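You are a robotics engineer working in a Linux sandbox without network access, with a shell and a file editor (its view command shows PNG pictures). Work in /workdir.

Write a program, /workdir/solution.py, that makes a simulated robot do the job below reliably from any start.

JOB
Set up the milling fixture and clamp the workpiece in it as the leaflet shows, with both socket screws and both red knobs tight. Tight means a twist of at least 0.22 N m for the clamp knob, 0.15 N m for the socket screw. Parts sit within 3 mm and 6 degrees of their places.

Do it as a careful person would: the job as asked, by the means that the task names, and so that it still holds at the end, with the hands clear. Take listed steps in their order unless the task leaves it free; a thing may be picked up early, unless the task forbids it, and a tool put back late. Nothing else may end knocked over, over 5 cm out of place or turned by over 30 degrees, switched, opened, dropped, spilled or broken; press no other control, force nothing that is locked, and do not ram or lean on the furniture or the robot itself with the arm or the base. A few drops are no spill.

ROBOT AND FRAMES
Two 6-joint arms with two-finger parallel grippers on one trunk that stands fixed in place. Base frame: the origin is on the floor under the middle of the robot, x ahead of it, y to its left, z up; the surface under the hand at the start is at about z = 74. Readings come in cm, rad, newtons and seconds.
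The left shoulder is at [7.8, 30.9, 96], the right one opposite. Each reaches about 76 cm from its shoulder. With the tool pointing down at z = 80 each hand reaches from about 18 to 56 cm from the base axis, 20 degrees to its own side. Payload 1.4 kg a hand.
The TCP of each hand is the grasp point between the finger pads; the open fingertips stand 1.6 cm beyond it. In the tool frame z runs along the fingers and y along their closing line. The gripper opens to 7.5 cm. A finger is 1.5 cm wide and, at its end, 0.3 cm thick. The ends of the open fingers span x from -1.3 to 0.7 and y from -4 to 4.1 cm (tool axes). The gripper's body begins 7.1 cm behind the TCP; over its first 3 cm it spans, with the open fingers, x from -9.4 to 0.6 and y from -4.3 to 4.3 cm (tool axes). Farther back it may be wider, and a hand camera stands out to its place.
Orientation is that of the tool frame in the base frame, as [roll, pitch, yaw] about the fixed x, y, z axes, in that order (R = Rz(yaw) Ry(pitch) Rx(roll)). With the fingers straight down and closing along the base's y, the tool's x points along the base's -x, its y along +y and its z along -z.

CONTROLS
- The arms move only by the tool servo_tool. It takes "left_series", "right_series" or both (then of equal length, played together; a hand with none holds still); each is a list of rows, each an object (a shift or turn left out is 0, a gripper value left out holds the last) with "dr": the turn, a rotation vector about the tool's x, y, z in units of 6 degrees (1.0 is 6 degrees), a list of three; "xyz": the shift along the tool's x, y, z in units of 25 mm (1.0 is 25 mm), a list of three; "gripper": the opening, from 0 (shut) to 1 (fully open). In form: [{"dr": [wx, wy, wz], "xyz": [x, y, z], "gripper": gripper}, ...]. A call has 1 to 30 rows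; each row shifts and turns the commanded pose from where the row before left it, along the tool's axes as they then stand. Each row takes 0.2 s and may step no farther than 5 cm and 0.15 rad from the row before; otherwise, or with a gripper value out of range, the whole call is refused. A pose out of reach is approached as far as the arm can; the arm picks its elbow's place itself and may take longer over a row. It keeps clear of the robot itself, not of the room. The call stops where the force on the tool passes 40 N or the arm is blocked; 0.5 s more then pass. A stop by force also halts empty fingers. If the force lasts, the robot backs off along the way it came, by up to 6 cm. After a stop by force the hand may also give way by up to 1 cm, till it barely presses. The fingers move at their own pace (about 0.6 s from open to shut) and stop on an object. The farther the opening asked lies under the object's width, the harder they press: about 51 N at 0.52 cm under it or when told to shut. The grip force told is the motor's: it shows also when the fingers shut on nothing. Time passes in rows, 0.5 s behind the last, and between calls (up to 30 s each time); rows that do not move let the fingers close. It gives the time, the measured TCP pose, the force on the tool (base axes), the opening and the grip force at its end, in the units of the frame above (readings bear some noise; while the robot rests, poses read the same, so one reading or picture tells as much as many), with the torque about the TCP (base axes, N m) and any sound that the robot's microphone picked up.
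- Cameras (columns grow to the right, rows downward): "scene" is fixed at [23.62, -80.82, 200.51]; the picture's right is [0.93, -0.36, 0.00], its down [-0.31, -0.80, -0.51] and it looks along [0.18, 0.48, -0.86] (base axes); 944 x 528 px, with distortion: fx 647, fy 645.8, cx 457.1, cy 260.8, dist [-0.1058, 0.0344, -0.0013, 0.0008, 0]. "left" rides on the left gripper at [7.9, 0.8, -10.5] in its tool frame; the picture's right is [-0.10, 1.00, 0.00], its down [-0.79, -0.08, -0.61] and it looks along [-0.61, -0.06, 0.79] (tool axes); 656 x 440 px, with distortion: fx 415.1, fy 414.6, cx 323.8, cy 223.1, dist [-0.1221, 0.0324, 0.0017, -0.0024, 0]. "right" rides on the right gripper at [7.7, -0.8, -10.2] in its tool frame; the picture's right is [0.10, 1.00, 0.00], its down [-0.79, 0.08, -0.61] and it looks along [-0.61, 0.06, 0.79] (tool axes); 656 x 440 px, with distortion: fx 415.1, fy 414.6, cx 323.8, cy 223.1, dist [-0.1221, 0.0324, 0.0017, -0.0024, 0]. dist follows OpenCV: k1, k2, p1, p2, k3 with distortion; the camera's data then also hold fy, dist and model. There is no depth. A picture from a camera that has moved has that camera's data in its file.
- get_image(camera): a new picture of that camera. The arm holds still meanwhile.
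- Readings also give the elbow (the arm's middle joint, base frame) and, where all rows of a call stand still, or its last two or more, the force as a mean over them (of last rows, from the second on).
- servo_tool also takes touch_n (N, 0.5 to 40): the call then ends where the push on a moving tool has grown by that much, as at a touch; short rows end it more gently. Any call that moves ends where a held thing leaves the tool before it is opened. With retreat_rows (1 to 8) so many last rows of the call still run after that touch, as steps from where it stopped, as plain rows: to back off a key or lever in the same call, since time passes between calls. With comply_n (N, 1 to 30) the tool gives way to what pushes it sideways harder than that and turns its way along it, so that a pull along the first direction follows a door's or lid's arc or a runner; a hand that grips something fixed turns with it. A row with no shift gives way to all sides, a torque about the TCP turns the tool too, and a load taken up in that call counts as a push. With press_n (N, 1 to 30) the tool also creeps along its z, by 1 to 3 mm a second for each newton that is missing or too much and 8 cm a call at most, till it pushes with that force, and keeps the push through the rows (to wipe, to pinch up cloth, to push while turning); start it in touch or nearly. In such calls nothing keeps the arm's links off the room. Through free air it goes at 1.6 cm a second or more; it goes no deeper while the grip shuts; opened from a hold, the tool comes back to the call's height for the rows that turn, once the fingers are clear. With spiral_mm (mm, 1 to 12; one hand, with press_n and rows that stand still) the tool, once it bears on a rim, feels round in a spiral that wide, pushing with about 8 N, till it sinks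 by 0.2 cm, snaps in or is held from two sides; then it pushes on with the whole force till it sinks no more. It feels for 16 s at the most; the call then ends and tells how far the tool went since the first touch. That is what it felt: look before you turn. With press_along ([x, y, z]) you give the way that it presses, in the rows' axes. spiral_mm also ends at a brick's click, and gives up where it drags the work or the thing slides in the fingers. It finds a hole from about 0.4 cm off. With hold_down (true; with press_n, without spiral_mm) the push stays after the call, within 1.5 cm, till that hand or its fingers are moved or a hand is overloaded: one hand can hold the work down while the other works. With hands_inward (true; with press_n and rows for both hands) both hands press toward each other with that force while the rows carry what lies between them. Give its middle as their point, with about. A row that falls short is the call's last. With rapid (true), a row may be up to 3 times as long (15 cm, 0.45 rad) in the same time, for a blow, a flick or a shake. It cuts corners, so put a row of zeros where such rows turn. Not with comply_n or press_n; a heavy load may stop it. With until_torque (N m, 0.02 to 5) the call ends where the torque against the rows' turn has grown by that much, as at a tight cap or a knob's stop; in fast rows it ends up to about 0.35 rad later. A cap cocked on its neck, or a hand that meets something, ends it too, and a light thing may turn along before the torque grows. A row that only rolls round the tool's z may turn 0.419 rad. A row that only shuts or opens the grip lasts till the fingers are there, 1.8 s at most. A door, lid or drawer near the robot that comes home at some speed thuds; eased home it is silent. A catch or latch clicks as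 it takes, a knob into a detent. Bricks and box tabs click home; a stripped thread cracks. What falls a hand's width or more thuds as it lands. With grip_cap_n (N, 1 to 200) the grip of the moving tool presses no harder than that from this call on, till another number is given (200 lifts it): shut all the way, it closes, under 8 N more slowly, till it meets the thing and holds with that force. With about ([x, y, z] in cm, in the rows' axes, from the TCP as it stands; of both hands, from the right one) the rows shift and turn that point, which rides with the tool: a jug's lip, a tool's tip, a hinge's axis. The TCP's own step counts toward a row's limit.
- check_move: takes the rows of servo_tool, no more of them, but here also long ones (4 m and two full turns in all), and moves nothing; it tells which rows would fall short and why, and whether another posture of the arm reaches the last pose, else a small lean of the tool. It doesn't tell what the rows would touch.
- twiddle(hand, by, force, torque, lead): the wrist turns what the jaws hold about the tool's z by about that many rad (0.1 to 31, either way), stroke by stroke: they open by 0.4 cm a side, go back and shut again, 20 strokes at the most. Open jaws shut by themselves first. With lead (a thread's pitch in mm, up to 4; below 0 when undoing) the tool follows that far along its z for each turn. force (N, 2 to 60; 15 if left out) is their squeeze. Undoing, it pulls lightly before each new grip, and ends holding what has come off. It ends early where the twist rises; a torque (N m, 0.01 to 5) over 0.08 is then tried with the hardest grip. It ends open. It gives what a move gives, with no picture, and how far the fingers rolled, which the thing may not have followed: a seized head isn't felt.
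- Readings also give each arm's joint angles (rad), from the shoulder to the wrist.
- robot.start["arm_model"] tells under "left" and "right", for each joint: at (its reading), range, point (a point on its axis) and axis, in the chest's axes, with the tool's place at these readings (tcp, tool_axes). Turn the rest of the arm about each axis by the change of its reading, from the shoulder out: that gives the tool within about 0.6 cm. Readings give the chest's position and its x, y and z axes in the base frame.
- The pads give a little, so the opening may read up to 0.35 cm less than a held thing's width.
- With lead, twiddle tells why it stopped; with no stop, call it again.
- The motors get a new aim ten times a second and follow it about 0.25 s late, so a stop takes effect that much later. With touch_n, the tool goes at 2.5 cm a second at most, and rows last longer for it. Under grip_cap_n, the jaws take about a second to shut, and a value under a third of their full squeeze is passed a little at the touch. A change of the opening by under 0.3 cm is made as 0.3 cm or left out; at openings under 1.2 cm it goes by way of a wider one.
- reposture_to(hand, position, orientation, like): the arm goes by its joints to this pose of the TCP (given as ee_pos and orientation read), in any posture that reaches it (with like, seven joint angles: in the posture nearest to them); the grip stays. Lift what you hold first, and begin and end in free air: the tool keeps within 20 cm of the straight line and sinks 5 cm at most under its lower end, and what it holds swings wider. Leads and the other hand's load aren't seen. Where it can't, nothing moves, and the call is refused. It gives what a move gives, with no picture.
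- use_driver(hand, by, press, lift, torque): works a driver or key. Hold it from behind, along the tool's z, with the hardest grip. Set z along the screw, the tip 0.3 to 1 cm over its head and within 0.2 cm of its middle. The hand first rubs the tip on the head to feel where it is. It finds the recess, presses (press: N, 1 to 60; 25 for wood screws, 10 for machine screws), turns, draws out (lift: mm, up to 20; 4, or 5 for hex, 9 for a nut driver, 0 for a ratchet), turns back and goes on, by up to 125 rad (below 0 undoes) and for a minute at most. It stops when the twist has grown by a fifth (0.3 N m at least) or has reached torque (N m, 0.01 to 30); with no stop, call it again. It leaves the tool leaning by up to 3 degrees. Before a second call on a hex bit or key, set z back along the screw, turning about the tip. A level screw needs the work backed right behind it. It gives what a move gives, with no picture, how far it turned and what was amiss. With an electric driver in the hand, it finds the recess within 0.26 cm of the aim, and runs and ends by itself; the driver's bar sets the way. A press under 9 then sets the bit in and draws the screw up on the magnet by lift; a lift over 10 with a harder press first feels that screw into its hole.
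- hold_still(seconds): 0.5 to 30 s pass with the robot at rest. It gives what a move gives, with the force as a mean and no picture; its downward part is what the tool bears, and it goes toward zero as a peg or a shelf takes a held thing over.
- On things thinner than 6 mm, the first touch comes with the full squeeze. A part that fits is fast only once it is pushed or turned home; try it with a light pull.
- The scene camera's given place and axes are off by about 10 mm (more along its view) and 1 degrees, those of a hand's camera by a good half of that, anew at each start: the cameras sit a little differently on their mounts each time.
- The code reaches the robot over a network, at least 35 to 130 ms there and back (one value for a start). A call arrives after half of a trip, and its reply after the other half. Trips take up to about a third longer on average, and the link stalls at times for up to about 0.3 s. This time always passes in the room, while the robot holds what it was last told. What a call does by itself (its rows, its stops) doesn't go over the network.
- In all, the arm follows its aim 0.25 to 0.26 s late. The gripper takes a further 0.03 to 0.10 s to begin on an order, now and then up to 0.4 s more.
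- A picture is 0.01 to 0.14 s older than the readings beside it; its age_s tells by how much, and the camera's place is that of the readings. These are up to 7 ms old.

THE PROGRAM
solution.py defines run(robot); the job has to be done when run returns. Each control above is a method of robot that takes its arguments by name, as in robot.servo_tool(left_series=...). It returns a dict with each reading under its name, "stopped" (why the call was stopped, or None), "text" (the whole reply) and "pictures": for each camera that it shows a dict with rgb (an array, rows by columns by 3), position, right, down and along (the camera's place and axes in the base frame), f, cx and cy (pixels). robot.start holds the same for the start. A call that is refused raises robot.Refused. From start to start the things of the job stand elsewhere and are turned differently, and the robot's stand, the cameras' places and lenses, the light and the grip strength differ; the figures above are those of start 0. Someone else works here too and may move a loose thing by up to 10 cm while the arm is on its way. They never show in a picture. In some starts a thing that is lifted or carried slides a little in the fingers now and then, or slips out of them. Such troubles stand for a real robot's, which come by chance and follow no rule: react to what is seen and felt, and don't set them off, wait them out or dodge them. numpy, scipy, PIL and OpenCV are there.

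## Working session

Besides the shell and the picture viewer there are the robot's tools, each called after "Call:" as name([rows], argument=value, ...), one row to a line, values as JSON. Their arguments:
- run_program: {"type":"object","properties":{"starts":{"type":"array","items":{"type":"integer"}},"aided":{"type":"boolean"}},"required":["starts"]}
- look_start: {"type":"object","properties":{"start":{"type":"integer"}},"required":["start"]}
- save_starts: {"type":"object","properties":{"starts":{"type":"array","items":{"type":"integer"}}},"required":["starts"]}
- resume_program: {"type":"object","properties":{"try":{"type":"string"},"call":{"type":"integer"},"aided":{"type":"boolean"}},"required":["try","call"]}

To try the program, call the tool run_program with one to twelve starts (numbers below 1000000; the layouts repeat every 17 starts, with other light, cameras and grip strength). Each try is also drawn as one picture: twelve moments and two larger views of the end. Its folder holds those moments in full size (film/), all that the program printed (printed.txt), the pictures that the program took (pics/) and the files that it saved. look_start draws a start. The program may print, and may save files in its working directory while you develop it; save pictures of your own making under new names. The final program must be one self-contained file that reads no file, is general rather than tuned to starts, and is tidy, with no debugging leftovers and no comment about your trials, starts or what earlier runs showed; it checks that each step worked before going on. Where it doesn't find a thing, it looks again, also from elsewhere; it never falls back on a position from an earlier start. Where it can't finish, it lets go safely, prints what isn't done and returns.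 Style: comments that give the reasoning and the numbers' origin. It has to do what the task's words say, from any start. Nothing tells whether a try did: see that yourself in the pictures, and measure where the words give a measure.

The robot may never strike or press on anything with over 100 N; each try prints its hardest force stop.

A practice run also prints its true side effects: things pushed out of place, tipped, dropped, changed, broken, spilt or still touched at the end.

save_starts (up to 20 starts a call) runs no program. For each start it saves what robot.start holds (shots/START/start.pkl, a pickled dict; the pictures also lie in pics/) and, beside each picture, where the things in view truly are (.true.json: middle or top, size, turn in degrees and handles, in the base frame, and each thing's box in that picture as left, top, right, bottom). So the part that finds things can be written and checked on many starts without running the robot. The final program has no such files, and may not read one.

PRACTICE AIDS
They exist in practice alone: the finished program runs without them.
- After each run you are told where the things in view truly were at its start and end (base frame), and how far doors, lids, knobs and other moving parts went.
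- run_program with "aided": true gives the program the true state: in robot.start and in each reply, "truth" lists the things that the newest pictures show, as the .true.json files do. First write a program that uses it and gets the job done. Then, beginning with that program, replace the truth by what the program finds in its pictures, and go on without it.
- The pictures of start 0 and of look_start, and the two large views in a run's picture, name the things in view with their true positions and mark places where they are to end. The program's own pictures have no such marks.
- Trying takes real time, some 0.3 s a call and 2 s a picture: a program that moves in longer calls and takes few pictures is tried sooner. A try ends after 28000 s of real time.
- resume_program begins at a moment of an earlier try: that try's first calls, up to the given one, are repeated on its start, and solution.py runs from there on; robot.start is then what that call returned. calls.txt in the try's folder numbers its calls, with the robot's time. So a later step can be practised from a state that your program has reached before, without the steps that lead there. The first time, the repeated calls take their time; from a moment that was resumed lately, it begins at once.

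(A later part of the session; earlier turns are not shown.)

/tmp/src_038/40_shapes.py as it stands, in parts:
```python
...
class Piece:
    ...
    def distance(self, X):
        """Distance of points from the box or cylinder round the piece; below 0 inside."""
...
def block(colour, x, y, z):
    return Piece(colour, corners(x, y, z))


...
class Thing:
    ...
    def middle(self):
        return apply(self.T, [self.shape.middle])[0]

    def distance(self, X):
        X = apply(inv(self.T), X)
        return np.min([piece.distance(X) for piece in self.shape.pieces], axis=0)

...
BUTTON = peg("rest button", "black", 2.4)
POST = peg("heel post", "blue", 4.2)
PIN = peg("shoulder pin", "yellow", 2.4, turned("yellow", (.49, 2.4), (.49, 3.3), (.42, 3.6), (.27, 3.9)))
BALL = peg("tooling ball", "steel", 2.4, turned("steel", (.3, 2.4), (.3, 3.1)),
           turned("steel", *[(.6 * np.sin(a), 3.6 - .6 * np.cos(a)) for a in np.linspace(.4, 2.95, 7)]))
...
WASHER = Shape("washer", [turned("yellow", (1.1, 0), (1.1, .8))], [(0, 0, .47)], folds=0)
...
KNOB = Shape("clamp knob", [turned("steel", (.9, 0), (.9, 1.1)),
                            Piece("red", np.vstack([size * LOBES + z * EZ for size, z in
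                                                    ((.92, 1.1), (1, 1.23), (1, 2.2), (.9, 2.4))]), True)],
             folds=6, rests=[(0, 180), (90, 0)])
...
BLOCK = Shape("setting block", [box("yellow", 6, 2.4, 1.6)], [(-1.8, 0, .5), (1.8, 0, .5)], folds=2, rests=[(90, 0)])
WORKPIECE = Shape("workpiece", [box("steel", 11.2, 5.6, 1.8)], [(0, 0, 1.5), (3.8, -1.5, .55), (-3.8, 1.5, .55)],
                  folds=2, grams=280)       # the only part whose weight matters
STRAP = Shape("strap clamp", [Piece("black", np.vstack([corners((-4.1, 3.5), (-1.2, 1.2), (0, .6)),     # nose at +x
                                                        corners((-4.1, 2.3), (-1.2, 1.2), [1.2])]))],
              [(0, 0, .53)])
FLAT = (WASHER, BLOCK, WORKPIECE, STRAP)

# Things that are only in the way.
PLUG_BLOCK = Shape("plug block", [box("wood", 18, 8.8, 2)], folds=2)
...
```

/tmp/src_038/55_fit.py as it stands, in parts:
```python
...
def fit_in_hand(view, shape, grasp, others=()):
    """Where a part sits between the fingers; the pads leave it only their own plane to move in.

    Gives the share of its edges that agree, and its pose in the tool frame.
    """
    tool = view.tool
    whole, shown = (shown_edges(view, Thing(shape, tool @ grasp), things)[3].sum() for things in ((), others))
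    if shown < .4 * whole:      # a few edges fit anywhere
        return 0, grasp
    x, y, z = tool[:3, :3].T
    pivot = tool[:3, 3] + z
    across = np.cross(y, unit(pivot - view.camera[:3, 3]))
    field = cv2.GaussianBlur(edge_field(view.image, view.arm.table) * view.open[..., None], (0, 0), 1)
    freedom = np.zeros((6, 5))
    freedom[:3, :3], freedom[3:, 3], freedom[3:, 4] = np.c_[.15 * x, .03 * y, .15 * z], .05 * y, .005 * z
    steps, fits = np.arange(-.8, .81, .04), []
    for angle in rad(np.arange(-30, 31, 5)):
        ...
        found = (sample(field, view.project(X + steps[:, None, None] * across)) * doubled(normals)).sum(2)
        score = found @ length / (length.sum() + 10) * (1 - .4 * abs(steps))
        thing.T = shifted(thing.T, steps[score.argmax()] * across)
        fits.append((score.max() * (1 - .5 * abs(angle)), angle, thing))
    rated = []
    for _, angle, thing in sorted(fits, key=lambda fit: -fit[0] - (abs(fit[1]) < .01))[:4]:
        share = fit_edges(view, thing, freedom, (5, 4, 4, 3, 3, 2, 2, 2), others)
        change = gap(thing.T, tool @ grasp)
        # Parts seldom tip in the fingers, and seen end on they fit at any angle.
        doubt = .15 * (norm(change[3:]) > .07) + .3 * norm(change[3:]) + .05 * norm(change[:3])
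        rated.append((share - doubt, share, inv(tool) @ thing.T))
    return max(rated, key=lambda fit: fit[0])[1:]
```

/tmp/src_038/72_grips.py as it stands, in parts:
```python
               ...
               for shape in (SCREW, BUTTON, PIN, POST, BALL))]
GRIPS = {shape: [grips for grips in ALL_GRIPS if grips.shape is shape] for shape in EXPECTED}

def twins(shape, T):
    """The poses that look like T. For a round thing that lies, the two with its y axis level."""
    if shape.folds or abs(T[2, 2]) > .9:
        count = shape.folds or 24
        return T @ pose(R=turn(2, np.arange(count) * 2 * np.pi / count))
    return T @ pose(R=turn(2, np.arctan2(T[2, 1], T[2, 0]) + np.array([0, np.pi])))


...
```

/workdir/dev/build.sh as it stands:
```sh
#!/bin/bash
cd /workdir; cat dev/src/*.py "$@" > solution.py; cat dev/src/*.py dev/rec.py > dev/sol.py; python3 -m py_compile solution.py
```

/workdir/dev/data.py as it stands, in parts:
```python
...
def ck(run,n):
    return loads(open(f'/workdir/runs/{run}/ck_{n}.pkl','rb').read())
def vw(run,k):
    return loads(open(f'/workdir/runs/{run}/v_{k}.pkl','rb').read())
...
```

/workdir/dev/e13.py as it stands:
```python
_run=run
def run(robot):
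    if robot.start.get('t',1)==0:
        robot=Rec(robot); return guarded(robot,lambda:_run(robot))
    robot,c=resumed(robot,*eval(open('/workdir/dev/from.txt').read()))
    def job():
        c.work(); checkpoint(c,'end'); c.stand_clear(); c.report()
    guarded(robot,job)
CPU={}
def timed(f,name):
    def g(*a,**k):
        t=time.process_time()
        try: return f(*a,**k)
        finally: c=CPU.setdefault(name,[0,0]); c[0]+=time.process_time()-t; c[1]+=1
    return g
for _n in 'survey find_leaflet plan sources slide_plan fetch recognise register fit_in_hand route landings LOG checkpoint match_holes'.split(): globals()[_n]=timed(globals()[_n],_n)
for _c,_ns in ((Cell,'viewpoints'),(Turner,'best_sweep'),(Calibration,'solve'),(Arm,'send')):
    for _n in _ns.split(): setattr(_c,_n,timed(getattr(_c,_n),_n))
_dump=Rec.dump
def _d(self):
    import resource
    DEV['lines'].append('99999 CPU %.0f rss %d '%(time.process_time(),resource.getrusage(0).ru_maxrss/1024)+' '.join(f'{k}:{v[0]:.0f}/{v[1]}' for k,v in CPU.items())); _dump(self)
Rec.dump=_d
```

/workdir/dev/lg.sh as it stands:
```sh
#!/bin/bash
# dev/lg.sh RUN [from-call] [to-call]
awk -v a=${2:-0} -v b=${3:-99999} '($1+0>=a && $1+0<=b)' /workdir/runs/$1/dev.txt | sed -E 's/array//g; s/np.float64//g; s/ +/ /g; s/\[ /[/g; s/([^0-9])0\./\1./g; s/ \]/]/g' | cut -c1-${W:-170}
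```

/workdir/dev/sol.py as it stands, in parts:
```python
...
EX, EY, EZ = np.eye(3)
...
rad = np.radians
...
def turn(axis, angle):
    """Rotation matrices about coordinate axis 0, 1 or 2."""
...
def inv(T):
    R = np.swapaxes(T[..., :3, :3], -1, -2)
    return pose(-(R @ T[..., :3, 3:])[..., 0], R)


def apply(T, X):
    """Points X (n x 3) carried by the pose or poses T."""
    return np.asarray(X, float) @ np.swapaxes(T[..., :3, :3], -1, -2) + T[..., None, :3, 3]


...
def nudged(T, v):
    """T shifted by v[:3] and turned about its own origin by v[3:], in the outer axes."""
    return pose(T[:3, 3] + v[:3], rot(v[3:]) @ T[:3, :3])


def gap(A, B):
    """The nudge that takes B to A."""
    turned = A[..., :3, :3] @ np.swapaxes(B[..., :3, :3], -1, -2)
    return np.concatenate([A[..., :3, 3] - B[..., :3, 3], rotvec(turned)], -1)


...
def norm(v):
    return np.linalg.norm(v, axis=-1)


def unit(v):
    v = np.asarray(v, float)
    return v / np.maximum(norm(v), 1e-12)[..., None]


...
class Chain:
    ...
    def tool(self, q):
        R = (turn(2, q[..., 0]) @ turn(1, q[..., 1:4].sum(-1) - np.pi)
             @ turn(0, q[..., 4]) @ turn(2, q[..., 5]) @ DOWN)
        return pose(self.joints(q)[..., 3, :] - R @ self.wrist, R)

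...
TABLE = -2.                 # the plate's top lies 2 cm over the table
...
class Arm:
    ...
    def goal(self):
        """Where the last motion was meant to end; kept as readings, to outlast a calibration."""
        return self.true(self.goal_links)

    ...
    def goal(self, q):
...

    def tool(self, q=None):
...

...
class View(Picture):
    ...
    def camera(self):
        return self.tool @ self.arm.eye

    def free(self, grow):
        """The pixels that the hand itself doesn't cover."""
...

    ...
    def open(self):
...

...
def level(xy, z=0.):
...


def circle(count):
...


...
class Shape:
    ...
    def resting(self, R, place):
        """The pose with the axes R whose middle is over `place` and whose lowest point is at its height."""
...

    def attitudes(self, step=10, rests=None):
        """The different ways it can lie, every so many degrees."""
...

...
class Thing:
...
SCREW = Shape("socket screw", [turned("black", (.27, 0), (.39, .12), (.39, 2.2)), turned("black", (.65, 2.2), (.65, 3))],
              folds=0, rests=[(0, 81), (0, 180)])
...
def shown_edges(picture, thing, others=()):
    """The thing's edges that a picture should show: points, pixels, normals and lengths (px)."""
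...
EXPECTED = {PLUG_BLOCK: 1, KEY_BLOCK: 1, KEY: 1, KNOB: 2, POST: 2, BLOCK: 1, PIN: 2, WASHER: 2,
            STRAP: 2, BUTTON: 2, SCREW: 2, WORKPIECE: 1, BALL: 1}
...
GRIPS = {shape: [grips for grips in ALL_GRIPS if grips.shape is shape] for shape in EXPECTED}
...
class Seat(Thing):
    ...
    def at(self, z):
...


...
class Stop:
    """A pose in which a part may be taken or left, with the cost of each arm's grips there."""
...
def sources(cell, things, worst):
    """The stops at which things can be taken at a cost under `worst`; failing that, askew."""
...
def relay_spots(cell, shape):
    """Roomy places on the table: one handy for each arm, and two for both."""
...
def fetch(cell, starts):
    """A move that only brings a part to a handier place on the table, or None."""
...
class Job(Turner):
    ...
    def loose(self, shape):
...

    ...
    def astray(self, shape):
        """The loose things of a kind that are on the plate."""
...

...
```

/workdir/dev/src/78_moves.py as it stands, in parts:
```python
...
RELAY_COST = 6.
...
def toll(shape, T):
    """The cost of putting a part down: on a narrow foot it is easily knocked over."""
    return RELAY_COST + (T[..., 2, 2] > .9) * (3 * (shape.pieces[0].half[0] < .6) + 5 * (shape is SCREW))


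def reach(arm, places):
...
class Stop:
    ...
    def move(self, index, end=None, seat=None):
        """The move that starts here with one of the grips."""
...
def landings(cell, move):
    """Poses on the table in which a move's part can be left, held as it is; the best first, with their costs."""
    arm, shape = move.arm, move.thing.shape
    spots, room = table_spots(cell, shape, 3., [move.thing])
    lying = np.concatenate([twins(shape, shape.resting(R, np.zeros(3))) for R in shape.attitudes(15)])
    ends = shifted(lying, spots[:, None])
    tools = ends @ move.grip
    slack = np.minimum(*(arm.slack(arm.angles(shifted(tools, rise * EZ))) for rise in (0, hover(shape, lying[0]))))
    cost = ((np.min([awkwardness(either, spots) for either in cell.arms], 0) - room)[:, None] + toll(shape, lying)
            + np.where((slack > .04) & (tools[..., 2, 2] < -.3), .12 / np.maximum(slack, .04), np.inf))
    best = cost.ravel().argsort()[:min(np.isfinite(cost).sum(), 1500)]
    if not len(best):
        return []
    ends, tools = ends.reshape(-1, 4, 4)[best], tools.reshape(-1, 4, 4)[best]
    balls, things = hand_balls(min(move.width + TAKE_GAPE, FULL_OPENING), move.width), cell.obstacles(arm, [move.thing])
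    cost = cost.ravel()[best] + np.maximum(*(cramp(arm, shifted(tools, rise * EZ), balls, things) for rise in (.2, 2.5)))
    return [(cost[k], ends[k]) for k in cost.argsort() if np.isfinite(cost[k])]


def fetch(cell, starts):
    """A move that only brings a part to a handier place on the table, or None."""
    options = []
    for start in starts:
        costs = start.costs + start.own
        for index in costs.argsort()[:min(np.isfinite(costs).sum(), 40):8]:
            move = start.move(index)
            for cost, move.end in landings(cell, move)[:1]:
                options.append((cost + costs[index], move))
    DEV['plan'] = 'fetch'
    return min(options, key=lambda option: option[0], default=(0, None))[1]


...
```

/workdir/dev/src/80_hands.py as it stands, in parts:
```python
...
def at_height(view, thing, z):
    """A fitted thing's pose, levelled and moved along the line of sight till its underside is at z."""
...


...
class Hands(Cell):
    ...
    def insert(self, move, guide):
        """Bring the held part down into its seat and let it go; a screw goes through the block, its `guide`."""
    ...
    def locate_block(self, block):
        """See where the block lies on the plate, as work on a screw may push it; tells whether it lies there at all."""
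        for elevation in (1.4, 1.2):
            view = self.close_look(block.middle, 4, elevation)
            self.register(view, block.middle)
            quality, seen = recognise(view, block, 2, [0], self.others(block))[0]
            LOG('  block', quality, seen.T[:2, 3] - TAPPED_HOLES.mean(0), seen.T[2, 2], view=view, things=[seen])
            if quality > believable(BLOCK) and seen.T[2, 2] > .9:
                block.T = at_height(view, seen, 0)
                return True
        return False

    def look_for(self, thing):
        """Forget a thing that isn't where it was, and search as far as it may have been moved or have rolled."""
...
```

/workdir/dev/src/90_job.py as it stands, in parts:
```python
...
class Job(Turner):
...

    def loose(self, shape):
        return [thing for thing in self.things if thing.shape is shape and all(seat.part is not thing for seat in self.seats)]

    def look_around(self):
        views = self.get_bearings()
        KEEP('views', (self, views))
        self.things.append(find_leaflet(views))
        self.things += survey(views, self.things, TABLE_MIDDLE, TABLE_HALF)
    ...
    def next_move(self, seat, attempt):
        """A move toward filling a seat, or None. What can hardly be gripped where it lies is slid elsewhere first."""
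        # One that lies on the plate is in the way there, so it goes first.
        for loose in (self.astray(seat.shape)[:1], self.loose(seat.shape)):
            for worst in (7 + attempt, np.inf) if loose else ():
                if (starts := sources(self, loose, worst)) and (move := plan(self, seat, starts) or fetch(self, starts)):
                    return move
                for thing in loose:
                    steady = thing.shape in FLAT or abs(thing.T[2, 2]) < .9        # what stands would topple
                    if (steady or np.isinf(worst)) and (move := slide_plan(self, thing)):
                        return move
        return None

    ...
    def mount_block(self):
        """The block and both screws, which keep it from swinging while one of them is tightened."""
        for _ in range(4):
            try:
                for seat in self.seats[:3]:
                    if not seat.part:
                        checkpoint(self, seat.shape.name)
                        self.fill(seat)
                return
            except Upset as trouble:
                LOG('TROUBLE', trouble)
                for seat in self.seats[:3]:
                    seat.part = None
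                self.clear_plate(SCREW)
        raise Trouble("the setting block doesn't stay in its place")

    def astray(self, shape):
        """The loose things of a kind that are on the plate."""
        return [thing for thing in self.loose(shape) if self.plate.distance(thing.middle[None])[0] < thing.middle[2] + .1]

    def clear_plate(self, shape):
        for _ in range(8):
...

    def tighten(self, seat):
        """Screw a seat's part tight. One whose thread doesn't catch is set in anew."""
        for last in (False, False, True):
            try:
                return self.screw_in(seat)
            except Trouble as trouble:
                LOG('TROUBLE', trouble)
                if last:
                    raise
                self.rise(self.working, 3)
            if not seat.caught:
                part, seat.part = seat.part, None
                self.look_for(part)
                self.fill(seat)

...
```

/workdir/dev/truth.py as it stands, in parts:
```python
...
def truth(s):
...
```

```bash
cd /workdir; cat > dev/t32.py <<'E'
"""first in-hand look after each grip: prior vs fit, by viewing angle"""
from data import *
import re,glob,sys
def cases(pattern='03[89]_*',names=None):
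    vec=lambda s:np.array([float(x) for x in s.split()])
    for f in sorted(glob.glob(f'/workdir/runs/{pattern}/dev.txt')):
        run=f.split('/')[-2]; L=open(f).read().split('\n'); name=None; first=False
        for l in L:
            if ' sight ' in l: name=' '.join(l.split()[3:5]); first=True
            elif '  hand ' in l and first:
                first=False
                if 'ERR' not in l or (names and not any(n in name for n in names)): continue
                k=int(l.split('#')[-1]); ch=vec(re.findall(r'\[([^\]]*)\]',l)[0]); share=float(l.split()[3])
                view,things=vw(run,k); t=things[0]
                if norm(t.middle-view.truth[0])>1.5: continue
                g=inv(view.tool)@t.T
                if share>.4: g=nudged(g,-np.array([ch[0],0,ch[1],0,ch[2]/57,0]))
                yield run,k,view,t.shape,g,things
def table(shape_names,fit):
    rows=[]
    for run,k,view,shape,g,things in cases(names=shape_names):
        T=view.tool@g; ang=np.degrees(np.arccos(abs(unit(view.camera[:3,3]-T[:3,3])@T[:3,2])))
        share,new=fit(view,shape,g)
        if share<=.4: new=g
        N=view.tool@new; mid=lambda T:apply(T,[shape.middle])[0]-view.truth[0]
        tilt=lambda T:np.degrees(np.arccos(T[2,2]))
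        rows.append((ang,run[1:3]+'_'+run[-2:],k,view.truth[2],tilt(T),tilt(N),norm(mid(T)[:2]),norm(mid(N)[:2]),mid(T)[2],mid(N)[2],share,shown_edges(view,Thing(shape,T))[3].sum()))
    return sorted(rows)
if __name__=='__main__':
    rows=table(['screw'],fit_in_hand)
    for lo,hi in ((0,15),(15,25),(25,40),(40,60),(60,91)):
        r=np.array([x[3:] for x in rows if lo<=x[0]<hi])
        if len(r): 
            rms=lambda v:np.sqrt((v**2).mean())
            print(lo,hi,len(r),'tilt err prior %.1f fit %.1f | xy %.2f %.2f | z %.2f %.2f | share %.2f len %.0f'%(rms(r[:,1]-r[:,0]),rms(r[:,2]-r[:,0]),rms(r[:,3]),rms(r[:,4]),rms(r[:,5]),rms(r[:,6]),r[:,7].mean(),r[:,8].mean()))
    for x in rows:
        if abs(x[3]-x[4])>4.5 or abs(x[3]-x[5])>4.5: print('%.0f %s %d true %.0f prior %.0f fit %.0f xy %.2f %.2f z %.2f %.2f share %.2f len %.0f'%x)
E
python3 dev/t32.py
```

```text
Traceback (most recent call last):
  File "/workdir/dev/t32.py", line 30, in <module>
    rows=table(['screw'],fit_in_hand)
  File "/workdir/dev/t32.py", line 21, in table
    for run,k,view,shape,g,things in cases(names=shape_names):
                                     ~~~~~^^^^^^^^^^^^^^^^^^^
  File "/workdir/dev/t32.py", line 14, in cases
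    view,things=vw(run,k); t=things[0]
                ~~^^^^^^^
  File "/workdir/dev/data.py", line 62, in vw
    return loads(open(f'/workdir/runs/{run}/v_{k}.pkl','rb').read())
  File "/workdir/dev/sol.py", line 2756, in loads
    return U(io.BytesIO(b)).load()
           ~~~~~~~~~~~~~~~~~~~~~^^
  File "/workdir/dev/sol.py", line 2755, in persistent_load
    def persistent_load(self,k): return robot if k=='ROBOT' else globals()[k]
                                                                 ~~~~~~~~~^^^
KeyError: '_c'
```

```bash
cd /workdir; sed -i "s/return robot if k=='ROBOT' else globals()\[k\]/return robot if k=='ROBOT' else globals()['Arm' if k=='_c' else k]/" dev/rec.py; dev/build.sh dev/rec.py dev/e13.py; python3 dev/t32.py
```

```text
0 15 26 tilt err prior 1.4 fit 3.8 | xy 0.20 0.21 | z 0.33 0.30 | share 0.74 len 73
15 25 2 tilt err prior 0.2 fit 0.5 | xy 0.09 0.09 | z 0.19 0.20 | share 0.78 len 87
25 40 3 tilt err prior 0.7 fit 1.2 | xy 0.21 0.22 | z 0.15 0.16 | share 0.58 len 176
40 60 45 tilt err prior 3.0 fit 2.9 | xy 0.24 0.23 | z 0.16 0.22 | share 0.76 len 195
60 91 63 tilt err prior 1.0 fit 1.2 | xy 0.25 0.23 | z 0.13 0.12 | share 0.62 len 187
8 39_51 8 true 2 prior 1 fit 11 xy 0.25 0.18 z 0.41 0.48 share 1.00 len 44
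9 39_47 8 true 2 prior 1 fit 11 xy 0.12 0.34 z 0.44 0.49 share 0.92 len 55
9 39_53 14 true 1 prior 0 fit 6 xy 0.12 0.23 z 0.33 0.15 share 0.91 len 78
10 39_47 30 true 2 prior 0 fit 8 xy 0.15 0.25 z -0.01 -0.18 share 1.00 len 99
12 39_49 20 true 1 prior 0 fit 6 xy 0.14 0.18 z 0.28 0.21 share 0.93 len 61
12 39_53 34 true 1 prior 0 fit 8 xy 0.04 0.22 z 0.40 0.31 share 0.72 len 91
53 38_42 45 true 19 prior 0 fit 1 xy 0.59 0.41 z 0.45 0.93 share 0.67 len 194
```

```bash
cd /workdir; cat > dev/t33.py <<'E'
from t32 import *
import copy
C=[c for c in cases(names=['screw'])]
def tiperr(T,view): return norm((apply(T,[SCREW.middle])[0]-view.truth[0])[:2])
def ev(label,fit):
    out={}
    for run,k,view,shape,g,things in C:
        T=view.tool@g; ang=np.degrees(np.arccos(abs(unit(view.camera[:3,3]-T[:3,3])@T[:3,2])))
        share,new=fit(view,shape,g)
        if share<=.4: new=g
        N=view.tool@new; d=gap(new,g)
        if view.truth[2]>10: print('   slip',run,k,view.truth[2],np.degrees(np.arccos(N[2,2])).round(),round(share,2)); continue
        out.setdefault(int(ang>25)+int(ang>60),[]).append((np.degrees(np.arccos(N[2,2]))-view.truth[2],tiperr(N,view),(apply(N,[SCREW.middle])[0]-view.truth[0])[2],share,norm(d[:3]),np.degrees(norm(d[3:]))))
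    print(label,' | '.join('tilt %.1f xy %.2f z %.2f share %.2f move %.2f %.1f max %.0f'%(*np.sqrt((np.array(r)**2).mean(0)),np.array(r)[:,5].max()) for _,r in sorted(out.items())))
ev('prior',lambda v,s,g:(1,g))
ev('now  ',fit_in_hand)
old=SCREW.edges; ring=circle(20); r=.32
SCREW.edges=np.vstack([old,np.c_[[0,0,3]+r*ring,np.cross(EZ,ring)*r*np.pi/10,np.tile(np.r_[EZ,EZ],(20,1))]])
ev('socket',fit_in_hand)
for c in C: c[2].opening=max(c[2].opening,1.3); c[2].__dict__['open']=c[2].free(2)
ev('socket+2',fit_in_hand)
SCREW.edges=old
ev('grow2',fit_in_hand)
E
python3 dev/t33.py
```

```text
   slip 038_start37 26 81 81.0 1
   slip 038_start37 39 81 81.0 1
   slip 038_start37 51 81 81.0 1
   slip 038_start37 59 81 81.0 1
   slip 038_start37 61 81 81.0 1
   slip 038_start37 83 81 81.0 1
   slip 038_start37 85 81 81.0 1
   slip 038_start37 102 81 81.0 1
   slip 038_start37 104 80 81.0 1
   slip 038_start40 10 81 81.0 1
   slip 038_start40 20 81 81.0 1
   slip 038_start40 29 81 81.0 1
   slip 038_start40 31 81 81.0 1
   slip 038_start40 44 81 81.0 1
   slip 038_start42 8 81 81.0 1
   slip 038_start42 45 19 0.0 1
   slip 038_start43 17 81 81.0 1
   slip 038_start43 24 81 81.0 1
   slip 038_start43 51 81 81.0 1
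   slip 038_start45 7 81 81.0 1
   slip 038_start45 16 82 81.0 1
   slip 038_start45 43 82 81.0 1
   slip 039_start48 13 82 81.0 1
   slip 039_start49 103 179 180.0 1
   slip 039_start49 105 180 180.0 1
   slip 039_start49 107 180 180.0 1
   slip 039_start49 109 180 180.0 1
   slip 039_start49 111 180 180.0 1
   slip 039_start49 113 180 180.0 1
   slip 039_start49 115 180 180.0 1
   slip 039_start49 117 180 180.0 1
   slip 039_start49 119 180 180.0 1
   slip 039_start49 121 179 180.0 1
   slip 039_start49 123 179 180.0 1
   slip 039_start49 125 180 180.0 1
   slip 039_start49 127 180 180.0 1
   slip 039_start49 129 179 180.0 1
   slip 039_start49 131 180 180.0 1
   slip 039_start49 133 180 180.0 1
   slip 039_start49 135 180 180.0 1
   slip 039_start49 137 179 179.0 1
   slip 039_start49 139 180 180.0 1
   slip 039_start49 141 180 180.0 1
   slip 039_start49 143 180 180.0 1
   slip 039_start49 145 179 180.0 1
   slip 039_start49 147 180 180.0 1
   slip 039_start51 52 82 81.0 1
   slip 039_start52 7 81 81.0 1
   slip 039_start52 15 82 81.0 1
   slip 039_start53 8 82 81.0 1
   slip 039_start53 21 82 81.0 1
   slip 039_start54 33 80 81.0 1
prior tilt 1.5 xy 0.15 z 0.34 share 1.00 move 0.00 0.0 max 0 | tilt 0.9 xy 0.22 z 0.14 share 1.00 move 0.00 0.0 max 0 | tilt 1.6 xy 0.10 z 0.10 share 1.00 move 0.00 0.0 max 0
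   slip 038_start37 26 81 80.0 0.87
   slip 038_start37 39 81 80.0 0.71
   slip 038_start37 51 81 80.0 0.71
   slip 038_start37 59 81 81.0 0.85
   slip 038_start37 61 81 80.0 0.85
   slip 038_start37 83 81 81.0 0.87
   slip 038_start37 85 81 80.0 0.84
   slip 038_start37 102 81 80.0 0.88
   slip 038_start37 104 80 80.0 0.86
   slip 038_start40 10 81 84.0 0.63
   slip 038_start40 20 81 81.0 0.89
   slip 038_start40 29 81 79.0 0.81
   slip 038_start40 31 81 80.0 0.8
   slip 038_start40 44 81 83.0 0.63
   slip 038_start42 8 81 80.0 0.69
   slip 038_start42 45 19 1.0 0.67
   slip 038_start43 17 81 81.0 0.69
   slip 038_start43 24 81 81.0 0.76
   slip 038_start43 51 81 80.0 0.81
   slip 038_start45 7 81 77.0 0.85
   slip 038_start45 16 82 83.0 0.49
   slip 038_start45 43 82 83.0 0.54
   slip 039_start48 13 82 83.0 0.64
   slip 039_start49 103 179 180.0 0.45
   slip 039_start49 105 180 179.0 0.43
   slip 039_start49 107 180 178.0 0.44
   slip 039_start49 109 180 179.0 0.43
   slip 039_start49 111 180 180.0 0.38
   slip 039_start49 113 180 178.0 0.42
   slip 039_start49 115 180 178.0 0.42
   slip 039_start49 117 180 179.0 0.41
   slip 039_start49 119 180 179.0 0.43
   slip 039_start49 121 179 178.0 0.43
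   slip 039_start49 123 179 180.0 0.4
   slip 039_start49 125 180 180.0 0.39
   slip 039_start49 127 180 179.0 0.44
   slip 039_start49 129 179 179.0 0.43
   slip 039_start49 131 180 178.0 0.42
   slip 039_start49 133 180 180.0 0.39
   slip 039_start49 135 180 179.0 0.43
   slip 039_start49 137 179 179.0 0.44
   slip 039_start49 139 180 179.0 0.42
   slip 039_start49 141 180 178.0 0.43
   slip 039_start49 143 180 179.0 0.46
   slip 039_start49 145 179 178.0 0.44
   slip 039_start49 147 180 178.0 0.5
   slip 039_start51 52 82 82.0 0.62
   slip 039_start52 7 81 81.0 0.89
   slip 039_start52 15 82 81.0 0.23
   slip 039_start53 8 82 84.0 0.58
   slip 039_start53 21 82 80.0 0.66
   slip 039_start54 33 80 80.0 0.86
now   tilt 4.0 xy 0.17 z 0.31 share 0.75 move 0.28 5.0 max 12 | tilt 1.2 xy 0.23 z 0.15 share 0.77 move 0.10 1.7 max 4 | tilt 1.4 xy 0.09 z 0.08 share 0.72 move 0.11 1.5 max 4
   slip 038_start37 26 81 80.0 0.52
   slip 038_start37 39 81 80.0 0.45
   slip 038_start37 51 81 81.0 0.38
   slip 038_start37 59 81 80.0 0.81
   slip 038_start37 61 81 80.0 0.76
   slip 038_start37 83 81 81.0 0.81
   slip 038_start37 85 81 80.0 0.78
   slip 038_start37 102 81 80.0 0.83
   slip 038_start37 104 80 80.0 0.8
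   slip 038_start40 10 81 84.0 0.63
   slip 038_start40 20 81 81.0 0.89
   slip 038_start40 29 81 80.0 0.8
   slip 038_start40 31 81 80.0 0.69
   slip 038_start40 44 81 83.0 0.63
   slip 038_start42 8 81 80.0 0.69
   slip 038_start42 45 19 2.0 0.64
   slip 038_start43 17 81 81.0 0.43
   slip 038_start43 24 81 81.0 0.44
   slip 038_start43 51 81 81.0 0.67
   slip 038_start45 7 81 77.0 0.46
   slip 038_start45 16 82 83.0 0.49
   slip 038_start45 43 82 83.0 0.54
   slip 039_start48 13 82 83.0 0.64
   slip 039_start49 103 179 180.0 0.45
   slip 039_start49 105 180 179.0 0.43
   slip 039_start49 107 180 178.0 0.44
   slip 039_start49 109 180 179.0 0.43
   slip 039_start49 111 180 180.0 0.38
   slip 039_start49 113 180 178.0 0.42
   slip 039_start49 115 180 178.0 0.42
   slip 039_start49 117 180 179.0 0.41
   slip 039_start49 119 180 179.0 0.43
   slip 039_start49 121 179 178.0 0.43
   slip 039_start49 123 179 180.0 0.4
   slip 039_start49 125 180 180.0 0.39
   slip 039_start49 127 180 179.0 0.44
   slip 039_start49 129 179 179.0 0.43
   slip 039_start49 131 180 178.0 0.42
   slip 039_start49 133 180 180.0 0.39
   slip 039_start49 135 180 179.0 0.43
   slip 039_start49 137 179 179.0 0.44
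   slip 039_start49 139 180 179.0 0.42
   slip 039_start49 141 180 178.0 0.43
   slip 039_start49 143 180 179.0 0.46
   slip 039_start49 145 179 178.0 0.44
   slip 039_start49 147 180 178.0 0.5
   slip 039_start51 52 82 82.0 0.62
   slip 039_start52 7 81 81.0 0.89
   slip 039_start52 15 82 81.0 0.23
   slip 039_start53 8 82 84.0 0.58
   slip 039_start53 21 82 80.0 0.5
   slip 039_start54 33 80 80.0 0.79
socket tilt 3.2 xy 0.16 z 0.30 share 0.62 move 0.24 4.0 max 12 | tilt 1.2 xy 0.22 z 0.15 share 0.64 move 0.10 1.7 max 4 | tilt 1.4 xy 0.12 z 0.08 share 0.69 move 0.11 1.4 max 3
   slip 038_start37 26 81 80.0 0.54
   slip 038_start37 39 81 80.0 0.49
   slip 038_start37 51 81 77.0 0.53
   slip 038_start37 59 81 81.0 0.8
   slip 038_start37 61 81 81.0 0.76
   slip 038_start37 83 81 81.0 0.82
   slip 038_start37 85 81 80.0 0.77
   slip 038_start37 102 81 80.0 0.81
   slip 038_start37 104 80 80.0 0.8
   slip 038_start40 10 81 82.0 0.6
   slip 038_start40 20 81 81.0 0.88
   slip 038_start40 29 81 80.0 0.79
   slip 038_start40 31 81 80.0 0.71
   slip 038_start40 44 81 83.0 0.61
   slip 038_start42 8 81 80.0 0.69
   slip 038_start42 45 19 2.0 0.5
   slip 038_start43 17 81 81.0 0.47
   slip 038_start43 24 81 80.0 0.47
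   slip 038_start43 51 81 81.0 0.69
   slip 038_start45 7 81 77.0 0.49
   slip 038_start45 16 82 84.0 0.48
   slip 038_start45 43 82 84.0 0.54
   slip 039_start48 13 82 83.0 0.63
   slip 039_start49 103 179 180.0 0.64
   slip 039_start49 105 180 179.0 0.57
   slip 039_start49 107 180 179.0 0.61
   slip 039_start49 109 180 179.0 0.6
   slip 039_start49 111 180 178.0 0.59
   slip 039_start49 113 180 179.0 0.6
   slip 039_start49 115 180 180.0 0.56
   slip 039_start49 117 180 178.0 0.57
   slip 039_start49 119 180 179.0 0.59
   slip 039_start49 121 179 179.0 0.6
   slip 039_start49 123 179 179.0 0.61
   slip 039_start49 125 180 178.0 0.55
   slip 039_start49 127 180 179.0 0.59
   slip 039_start49 129 179 179.0 0.58
   slip 039_start49 131 180 178.0 0.56
   slip 039_start49 133 180 178.0 0.58
   slip 039_start49 135 180 179.0 0.6
   slip 039_start49 137 179 179.0 0.57
   slip 039_start49 139 180 178.0 0.57
   slip 039_start49 141 180 178.0 0.59
   slip 039_start49 143 180 179.0 0.58
   slip 039_start49 145 179 178.0 0.57
   slip 039_start49 147 180 178.0 0.6
   slip 039_start51 52 82 83.0 0.59
   slip 039_start52 7 81 81.0 0.89
   slip 039_start52 15 82 81.0 0.22
   slip 039_start53 8 82 82.0 0.58
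   slip 039_start53 21 82 81.0 0.58
   slip 039_start54 33 80 80.0 0.8
socket+2 tilt 2.4 xy 0.15 z 0.26 share 0.64 move 0.20 3.0 max 8 | tilt 0.9 xy 0.21 z 0.14 share 0.65 move 0.10 1.2 max 4 | tilt 1.5 xy 0.10 z 0.09 share 0.70 move 0.12 1.4 max 3
   slip 038_start37 26 81 80.0 0.82
   slip 038_start37 39 81 80.0 0.67
   slip 038_start37 51 81 78.0 0.86
   slip 038_start37 59 81 81.0 0.85
   slip 038_start37 61 81 80.0 0.83
   slip 038_start37 83 81 81.0 0.87
   slip 038_start37 85 81 80.0 0.84
   slip 038_start37 102 81 80.0 0.84
   slip 038_start37 104 80 80.0 0.86
   slip 038_start40 10 81 82.0 0.6
   slip 038_start40 20 81 81.0 0.88
   slip 038_start40 29 81 80.0 0.84
   slip 038_start40 31 81 80.0 0.83
   slip 038_start40 44 81 83.0 0.61
   slip 038_start42 8 81 80.0 0.69
   slip 038_start42 45 19 1.0 0.48
   slip 038_start43 17 81 81.0 0.66
   slip 038_start43 24 81 80.0 0.72
   slip 038_start43 51 81 81.0 0.81
   slip 038_start45 7 81 77.0 0.83
   slip 038_start45 16 82 84.0 0.48
   slip 038_start45 43 82 84.0 0.54
   slip 039_start48 13 82 83.0 0.63
   slip 039_start49 103 179 180.0 0.64
   slip 039_start49 105 180 179.0 0.57
   slip 039_start49 107 180 179.0 0.61
   slip 039_start49 109 180 179.0 0.6
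   slip 039_start49 111 180 178.0 0.59
   slip 039_start49 113 180 179.0 0.6
   slip 039_start49 115 180 180.0 0.56
   slip 039_start49 117 180 178.0 0.57
   slip 039_start49 119 180 179.0 0.59
   slip 039_start49 121 179 179.0 0.6
   slip 039_start49 123 179 179.0 0.61
   slip 039_start49 125 180 178.0 0.55
   slip 039_start49 127 180 179.0 0.59
   slip 039_start49 129 179 179.0 0.58
   slip 039_start49 131 180 178.0 0.56
   slip 039_start49 133 180 178.0 0.58
   slip 039_start49 135 180 179.0 0.6
   slip 039_start49 137 179 179.0 0.57
   slip 039_start49 139 180 178.0 0.57
   slip 039_start49 141 180 178.0 0.59
   slip 039_start49 143 180 179.0 0.58
   slip 039_start49 145 179 178.0 0.57
   slip 039_start49 147 180 178.0 0.6
   slip 039_start51 52 82 83.0 0.59
   slip 039_start52 7 81 81.0 0.89
   slip 039_start52 15 82 81.0 0.22
   slip 039_start53 8 82 82.0 0.58
   slip 039_start53 21 82 81.0 0.72
   slip 039_start54 33 80 80.0 0.89
grow2 tilt 3.9 xy 0.17 z 0.28 share 0.72 move 0.28 4.9 max 15 | tilt 0.8 xy 0.21 z 0.14 share 0.77 move 0.10 1.2 max 3 | tilt 1.0 xy 0.11 z 0.08 share 0.74 move 0.13 1.8 max 3
```

```bash
cd /workdir; W=125 dev/lg.sh 039_start49 520 1330 | grep -E 'sight|TROUBLE|survey|==|let go|block \.|check' | cut -c1-125 | head -42
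```

```text
 521 791 block .09 [1. .53] 1.00 ERR[-2.3 -10.07 1.5] y-22 t20 #37
 521 791 TROUBLE the setting block doesn't stay in its place
 526 803 sight socket screw left fetch lean 24 q [.57 .4 .37] off [-.64 -.9 -.74] ERR[-.04 . .16] y-126 t82 #38
 526 803 == ck 526 setting block
 531 828 sight setting block left cost 1.5 r0 lean 24 q [.29 .26 .25] off [1.95 -.22 -1.63] ERR[-.53 -11.19 -.13] y-22 t20 #3
 534 834 sight setting block left cost 1.5 r0 lean 2 q [.07 .05 .01] off [-.02 .76 -.] ERR[-2.5 -10.21 1.5] y-22 t20 #40
 548 855 survey block:.58[10.1 15.2]
 553 864 sight setting block left cost 1.7 r0 lean 24 q [.55 .55 .34] off [.14 -.08 .02] ERR[.31 -.07 -.48] y-22 t20 #41
 653 1006 TROUBLE the setting block won't go in
 670 1037 sight setting block left cost 1.5 r0 lean 24 q [.81 .81 .43] off [.01 .05 -.03] ERR[-.21 -.16 -.03] y61 t0 #51
 744 1150 TROUBLE the setting block won't go in
 761 1179 sight setting block left cost 2.8 r0 lean 18 q [.68 .68 .48] off [-.04 -.04 -.05] ERR[-.12 -.11 -.05] y120 t0 #59
 846 1306 TROUBLE the setting block won't go in
 863 1335 sight setting block left cost 2.9 r0 lean 24 q [.77 .77 .4] off [.01 .08 -.06] ERR[-.18 -.2 -.06] y120 t0 #68
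 926 1435 TROUBLE the setting block won't go in
 942 1464 sight setting block left cost 3.0 r0 lean 6 q [.81 .81 .31] off [-.03 . -.04] ERR[-.19 -.18 -.04] y121 t0 #75
1037 1601 TROUBLE the setting block won't go in
1056 1637 sight setting block left cost 3.3 r0 lean 24 q [.81 .8 .51] off [.06 .16 -.02] ERR[-.18 -.05 -.02] y-60 t0 #84
1063 1648 TROUBLE the setting block slipped out of the fingers
1078 1669 survey block:.73[4.5 48.9]
1083 1680 sight setting block left cost 3.3 r0 lean 24 q [.82 .82 .56] off [-.05 .02 -.04] ERR[-.17 -.16 -.04] y-59 t0 #85
1136 1769 TROUBLE the setting block won't go in
1152 1798 sight setting block left cost 3.3 r0 lean 6 q [.87 .87 .55] off [.09 .03 -.05] ERR[-.11 -.14 -.05] y30 t0 #92
1176 1833 check .88 [.03 .05] .16 ERR[.03 -.05 .] y90 t0 #96
1176 1833 == ck 1176 socket screw
1182 1880 sight socket screw right cost 6.5 r0 lean 39 q [.79 .79 .28] off [-.17 -.12 .01] ERR[5.26 -14.12 -.89] y21 t180 #97
1217 1930 let go S[4. -.2 -2.]t180 B[-.1 -.1 -.]y-3t0
1219 1932 check .75 [.03 -.01] .00 ERR[-3.97 .19 1.9] y21 t180 #100
1222 1937 block .90 [-.1 -.12] 1.00 ERR[.02 -.03 -.07] y87 t0 #101
1222 1937 == ck 1222 socket screw
1243 2003 survey screw:.63[10.6 6.1]
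1248 2018 sight socket screw left fetch lean 30 q [.58 .58 .4] off [-.14 .06 -.02] ERR[-.13 -.03 -.02] y21 t180 #102
1272 2066 sight socket screw left fetch lean 23 q [.65 .65 .59] off [.01 .03 .09] ERR[-.27 -.19 .09] y95 t180 #104
1293 2107 sight socket screw left fetch lean 24 q [.64 .64 .57] off [-.03 -.08 .09] ERR[-.22 -.3 .09] y96 t180 #106
1315 2151 sight socket screw left fetch lean 24 q [.62 .62 .59] off [-.05 -.06 .1] #108
```

```bash
cd /workdir; cat > dev/t34.py <<'E'
from t32 import *
out={}
for run,k,view,shape,g,things in cases('039_*'):
    T=view.tool@g; n=shown_edges(view,Thing(shape,T))[3].sum(); N=things[0].T
    tilt=lambda T:abs(np.degrees(np.arccos(np.clip(T[2,2],-1,1)))-view.truth[2])
    mid=lambda T:norm((apply(T,[shape.middle])[0]-view.truth[0])[:2])
    out.setdefault(shape.name,[]).append((n,tilt(T),tilt(N),mid(T),mid(N)))
for name,r in out.items():
    r=np.array(r); print(name,len(r),'len',np.percentile(r[:,0],[0,10,50]).round(),'rms tilt prior/fit',np.sqrt((r[:,1:3]**2).mean(0)).round(1),'max',r[:,1:3].max(0).round(),'xy',np.sqrt((r[:,3:]**2).mean(0)))
E
python3 dev/t34.py
```

```text
setting block 18 len [367. 386. 633.] rms tilt prior/fit [3.3 1. ] max [14.  3.] xy [0.14 0.21]
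socket screw 54 len [ 41.  72. 141.] rms tilt prior/fit [1.1 3.3] max [ 4. 11.] xy [0.25 0.25]
shoulder pin 13 len [227. 237. 262.] rms tilt prior/fit [0.4 1.1] max [1. 3.] xy [0.1  0.11]
rest button 13 len [111. 133. 158.] rms tilt prior/fit [0.6 1.4] max [1. 2.] xy [0.24 0.2 ]
tooling ball 7 len [312. 312. 336.] rms tilt prior/fit [0.5 1.6] max [1. 3.] xy [0.2  0.13]
heel post 13 len [ 80. 107. 166.] rms tilt prior/fit [0.5 0.9] max [1. 2.] xy [0.11 0.13]
workpiece 6 len [ 785.  786. 1060.] rms tilt prior/fit [1.  0.7] max [2. 1.] xy [0.14 0.25]
strap clamp 14 len [285. 364. 451.] rms tilt prior/fit [0.3 0.5] max [1. 1.] xy [0.21 0.16]
washer 12 len [216. 225. 242.] rms tilt prior/fit [0.4 0.9] max [1. 2.] xy [0.13 0.13]
clamp knob 12 len [200. 232. 251.] rms tilt prior/fit [0.8 0.7] max [2. 2.] xy [0.09 0.06]
```

```bash
cd /workdir; cat > dev/t35.py <<'E'
from data import *
import time
c=ck('039_start49',526)
print([(t.middle,t.T[2,2]) for t in c.loose(SCREW)],len(c.astray(SCREW)))
st=sources(c,c.astray(SCREW),np.inf); print('sources',[(np.isfinite(s.costs).sum(),s.costs.min()) for s in st]); print('fetch',fetch(c,st))
c=ck('039_start49',1222)
for t in c.loose(SCREW): c.things.remove(t)
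t=Thing(SCREW,SCREW.resting(SCREW.rests[2],level((2,44),TABLE))); c.things.append(t)
st=sources(c,[t],np.inf); s=st[0]; print('start',np.isfinite(s.costs).sum(),s.costs.min())
seat=c.seats[2]; goal=Stop(c,SCREW,seat.at(seat.lowest),t,seat); print('goal',np.isfinite(goal.costs).sum(),goal.costs.min())
for spot in relay_spots(c,SCREW):
    for rest in SCREW.rests:
        R=[Stop(c,SCREW,SCREW.resting(R,spot)) for R in SCREW.attitudes(15,[rest])]
        print(spot,rest[2,2].round(2),'with start',sum(np.isfinite(r.costs+s.costs).sum() for r in R),'with goal',sum(np.isfinite(r.costs+goal.costs).sum() for r in R))
G=GRIPS[SCREW][0]; n=len(G.poses)
for k in range(2):
    f=np.isfinite(s.costs[k*len(s.costs)//2:][:n]); print(np.unique(np.degrees(np.arctan2(G.poses[f][:,0,2],-G.poses[f][:,2,2])).round()))
r=Stop(c,SCREW,SCREW.resting(SCREW.rests[1],spot)); 
f=np.any([np.isfinite(Stop(c,SCREW,SCREW.resting(R,spot)).costs.reshape(2,-1)[:,:n]).any(0) for R in SCREW.attitudes(15,[SCREW.rests[1]])],0); print('lying',np.unique(np.degrees(np.arctan2(G.poses[f][:,0,2],-G.poses[f][:,2,2])).round()))
E
python3 dev/t35.py
```

```text
[(array([16.03, -7.8 , -1.4 ]), np.float64(0.15643446504023092)), (array([5.96, 5.5 , 0.66]), np.float64(0.15643446504023092))] 1
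sources []
fetch None
start 60 0.6424738158049519
goal 541 0.3153494042477285
[  3. -44.  -2.] 1.0 with start 0 with goal 251
[  3. -44.  -2.] 0.16 with start 0 with goal 609
[  3. -44.  -2.] -1.0 with start 0 with goal 0
[ 3. 37. -2.] 1.0 with start 0 with goal 250
[ 3. 37. -2.] 0.16 with start 0 with goal 378
[ 3. 37. -2.] -1.0 with start 60 with goal 0
[-10.   1.  -2.] 1.0 with start 0 with goal 501
[-10.   1.  -2.] 0.16 with start 0 with goal 1015
[-10.   1.  -2.] -1.0 with start 60 with goal 0
[-10.   6.  -2.] 1.0 with start 0 with goal 501
[-10.   6.  -2.] 0.16 with start 0 with goal 1026
[-10.   6.  -2.] -1.0 with start 60 with goal 0
[]
[-174. -168. -162. -156. -150. -144. -138. -132.  138.  144.  150.  156.  162.  168.  174.  180.]
lying [-126. -120. -114. -108. -102.  -96.  -90.  -84.  -78.  -72.  -66.  -60.  -54.  -48.  -42.  -36.  -30.   36.   42.   48.   54.   60.   66.   72.   78.   84.   90.   96.  102.  108.  114.  120.  126.
  132.]
```

```bash
cd /workdir; python3 - <<'E'
import sys; sys.path.insert(0,'dev'); from ed import *
sub('55_fit.py','''    if shown < .4 * whole:      # a few edges fit anywhere
''','''    if shown < max(.4 * whole, 115):        # a few edges fit anywhere; a screw seen end on has about 75 px
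''','''        # Parts seldom tip in the fingers, and seen end on they fit at any angle.
''','''        # Parts seldom tip in the fingers.
''')
sub('78_moves.py','''    """The cost of putting a part down: on a narrow foot it is easily knocked over."""
    return RELAY_COST + (T[..., 2, 2] > .9) * (3 * (shape.pieces[0].half[0] < .6) + 5 * (shape is SCREW))
''','''    """The cost of putting a part down: on a narrow foot it is easily knocked over."""
    up = T[..., 2, 2]
    return RELAY_COST + 3 * (up > .9) * (shape.pieces[0].half[0] < .6) + 5 * (abs(up) > .9) * (shape is SCREW)
''','''    lying = np.concatenate([twins(shape, shape.resting(R, np.zeros(3))) for R in shape.attitudes(15)])
''','''    # A screw taken from its head can't be laid quite flat; it falls the last 24 degrees.
    rests = shape.rests + [turn(1, rad(105))] * (shape is SCREW and move.start[2, 2] < -.9)
    lying = np.concatenate([twins(shape, shape.resting(R, np.zeros(3))) for R in shape.attitudes(15, rests)])
''','''        for index in costs.argsort()[:min(np.isfinite(costs).sum(), 40):8]:
''','''        count = min(np.isfinite(costs).sum(), 120)
        for index in costs.argsort()[:count:count // 8 + 1]:
''')
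sub('80_hands.py','''                block.T = at_height(view, seen, 0)
                return True
        return False
''','''                block.T = at_height(view, seen, 0)
                return True
        self.look_for(block)
        return False
''')
sub('90_job.py','''    def loose(self, shape):
        return [thing for thing in self.things if thing.shape is shape and all(seat.part is not thing for seat in self.seats)]
''','''    def loose(self, shape):
        return [thing for thing in self.things if thing.shape is shape and all(seat.part is not thing for seat in self.seats)]

    def astray(self, shape):
        """The loose things of a kind that are on the plate."""
        return [thing for thing in self.loose(shape) if self.plate.distance(thing.middle[None])[0] < thing.middle[2] + .1]
''','''        # One that lies on the plate is in the way there, so it goes first.
''','''        # What lies on the plate is in the way there, so it goes first.
        for shape in PARTS:
            if shape is not seat.shape and (move := fetch(self, sources(self, self.astray(shape), np.inf))):
                return move
''','''                self.clear_plate(SCREW)
''','')
cut('90_job.py','''    def astray(self, shape):
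        """The loose things of a kind that are on the plate."""
        return [thing for thing in self.loose(shape) if self.plate.distance(thing.middle[None])[0] < thing.middle[2] + .1]

    def clear_plate''','''    def tighten(''','')
sub('40_shapes.py','''FLAT = (WASHER, BLOCK, WORKPIECE, STRAP)
''','''FLAT = (WASHER, BLOCK, WORKPIECE, STRAP)
PARTS = (*FLAT, BUTTON, POST, PIN, BALL, SCREW, KNOB)
''')
sub('72_grips.py','for shape in EXPECTED}','for shape in PARTS}')
E
grep -n "def astray\|def tighten\|clear_plate" dev/src/*; W=135 dev/lg.sh 039_start48 560 1600 | grep -v -E 'poise|stair|stroke|hand |probe' | cut -c1-135 | tail -42
```

```text
dev/src/90_job.py:13:    def astray(self, shape):
dev/src/90_job.py:119:    def tighten(self, seat):
 567 931 STOPPED stopped in row 4 (right hand): the held thing left the tool; the commanded pose is now the measured one
 571 936 == ck 571 turn
 571 936 sweep socket screw right 84 lean 42
 583 955 pull .00 -.07 [4.4 -.3 -8.3] True
 775 1275 STOPPED stopped in row 7 (right hand): the held thing left the tool; the commanded pose is now the measured one
 847 1388 == ck 847 shoulder pin
 852 1401 sight shoulder pin right cost 3.0 r0 lean 30 q [.72 .72 .38] off [.46 .17 .03] ERR[.17 .16 .08] y180 t0 #20
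 858 1411 grip miss [.12 -.08 .1] opening 1.45
 876 1438 down [-.04 -. .06] [-1.4 .9 4.3]
 884 1446 check .66 [. .] .00 ERR[. . .05] y165 t0 #24
 884 1446 == ck 884 shoulder pin
 889 1484 sight shoulder pin right cost 18.6 r0 lean 58 q [.72 .72 .33] off [.06 .09 .05] ERR[.04 .03 .1] y-116 t0 #25
 895 1494 grip miss [.28 .22 .08] opening .00
 904 1537 sight shoulder pin right cost 18.9 r0 lean 58 q [.52 .12 .07] off [1.56 3.46 -1.2] ERR[-.1 -.31 -.] y155 t90 #26
 913 1566 sight shoulder pin left slide 35.4 lean 58 q [.45 .4 .2] off [.1 .29 -.13] ERR[-. -.02 -.13] y155 t90 #27
 913 1566 TROUBLE a place can't be looked at
 919 1582 sight shoulder pin left slide 35.4 lean 58 q [.45 .26 .17] off [.11 .28 -.12] ERR[.01 -.03 -.12] y155 t90 #28
 919 1582 TROUBLE a place can't be looked at
 925 1600 sight shoulder pin left slide 35.4 lean 59 q [.47 .39 .18] off [.05 .27 -.11] ERR[-.05 -.04 -.11] y155 t90 #29
 930 1618 sight shoulder pin left slide 35.0 lean 59 q [.48 .48 .1] off [-. . -.02] ERR[-.05 -.04 -.13] y155 t90 #30
 934 1625 pressed [-.13 -.08 -.13] [-.4 1. 1.7]
 935 1627 slid [-1.75 -3.03 .] [-1.62 -3.12 .29] [4.4 -.7 -.9] want [19.82 6.4] .00
 949 1650 survey 
1077 1837 survey 
1210 2032 survey r pin:.48[21.4 8.8]
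1215 2058 sight shoulder pin left slide 36.6 lean 58 q [.56 .56 .18] off [.1 -.07 -.21] ERR[.07 -.1 -.21] y139 t90 #31
1221 2068 pressed [-.06 .11 -.03] [-1.5 -.4 .8]
1222 2070 slid [-1.09 -4.06 .] [-.79 -4.02 .43] [-4.7 2.3 2.] want [19.34 4.37] -.00
1239 2102 survey r pin:.40[22.2 7.4]
1246 2129 survey r pin:.44[22.5 7.5]
1372 2309 survey 
1377 2325 sight shoulder pin left slide 45.8 lean 63 q [.26 .26 .13] off [-.14 -.15 .09] ERR[.14 -.14 .09] y-29 t90 #32
1377 2325 TROUBLE a place can't be looked at
1383 2338 sight shoulder pin left slide 45.8 lean 62 q [.49 .48 .15] off [-.11 -.07 -.21] ERR[.17 -.06 -.21] y-29 t90 #33
1388 2347 pressed [.02 -.17 .4] [-1.4 .2 .5]
1389 2349 slid [-1.75 -3.03 .] [-1.79 -2.8 -.07] [1.7 -.7 -1.9] want [20. 3.23] -.00
1412 2394 survey r pin:.44[21.4 5.7]
1429 2430 survey r pin:.47[21.4 5.6]
1554 2608 survey 
1554 2608 == ck 1554 end
```

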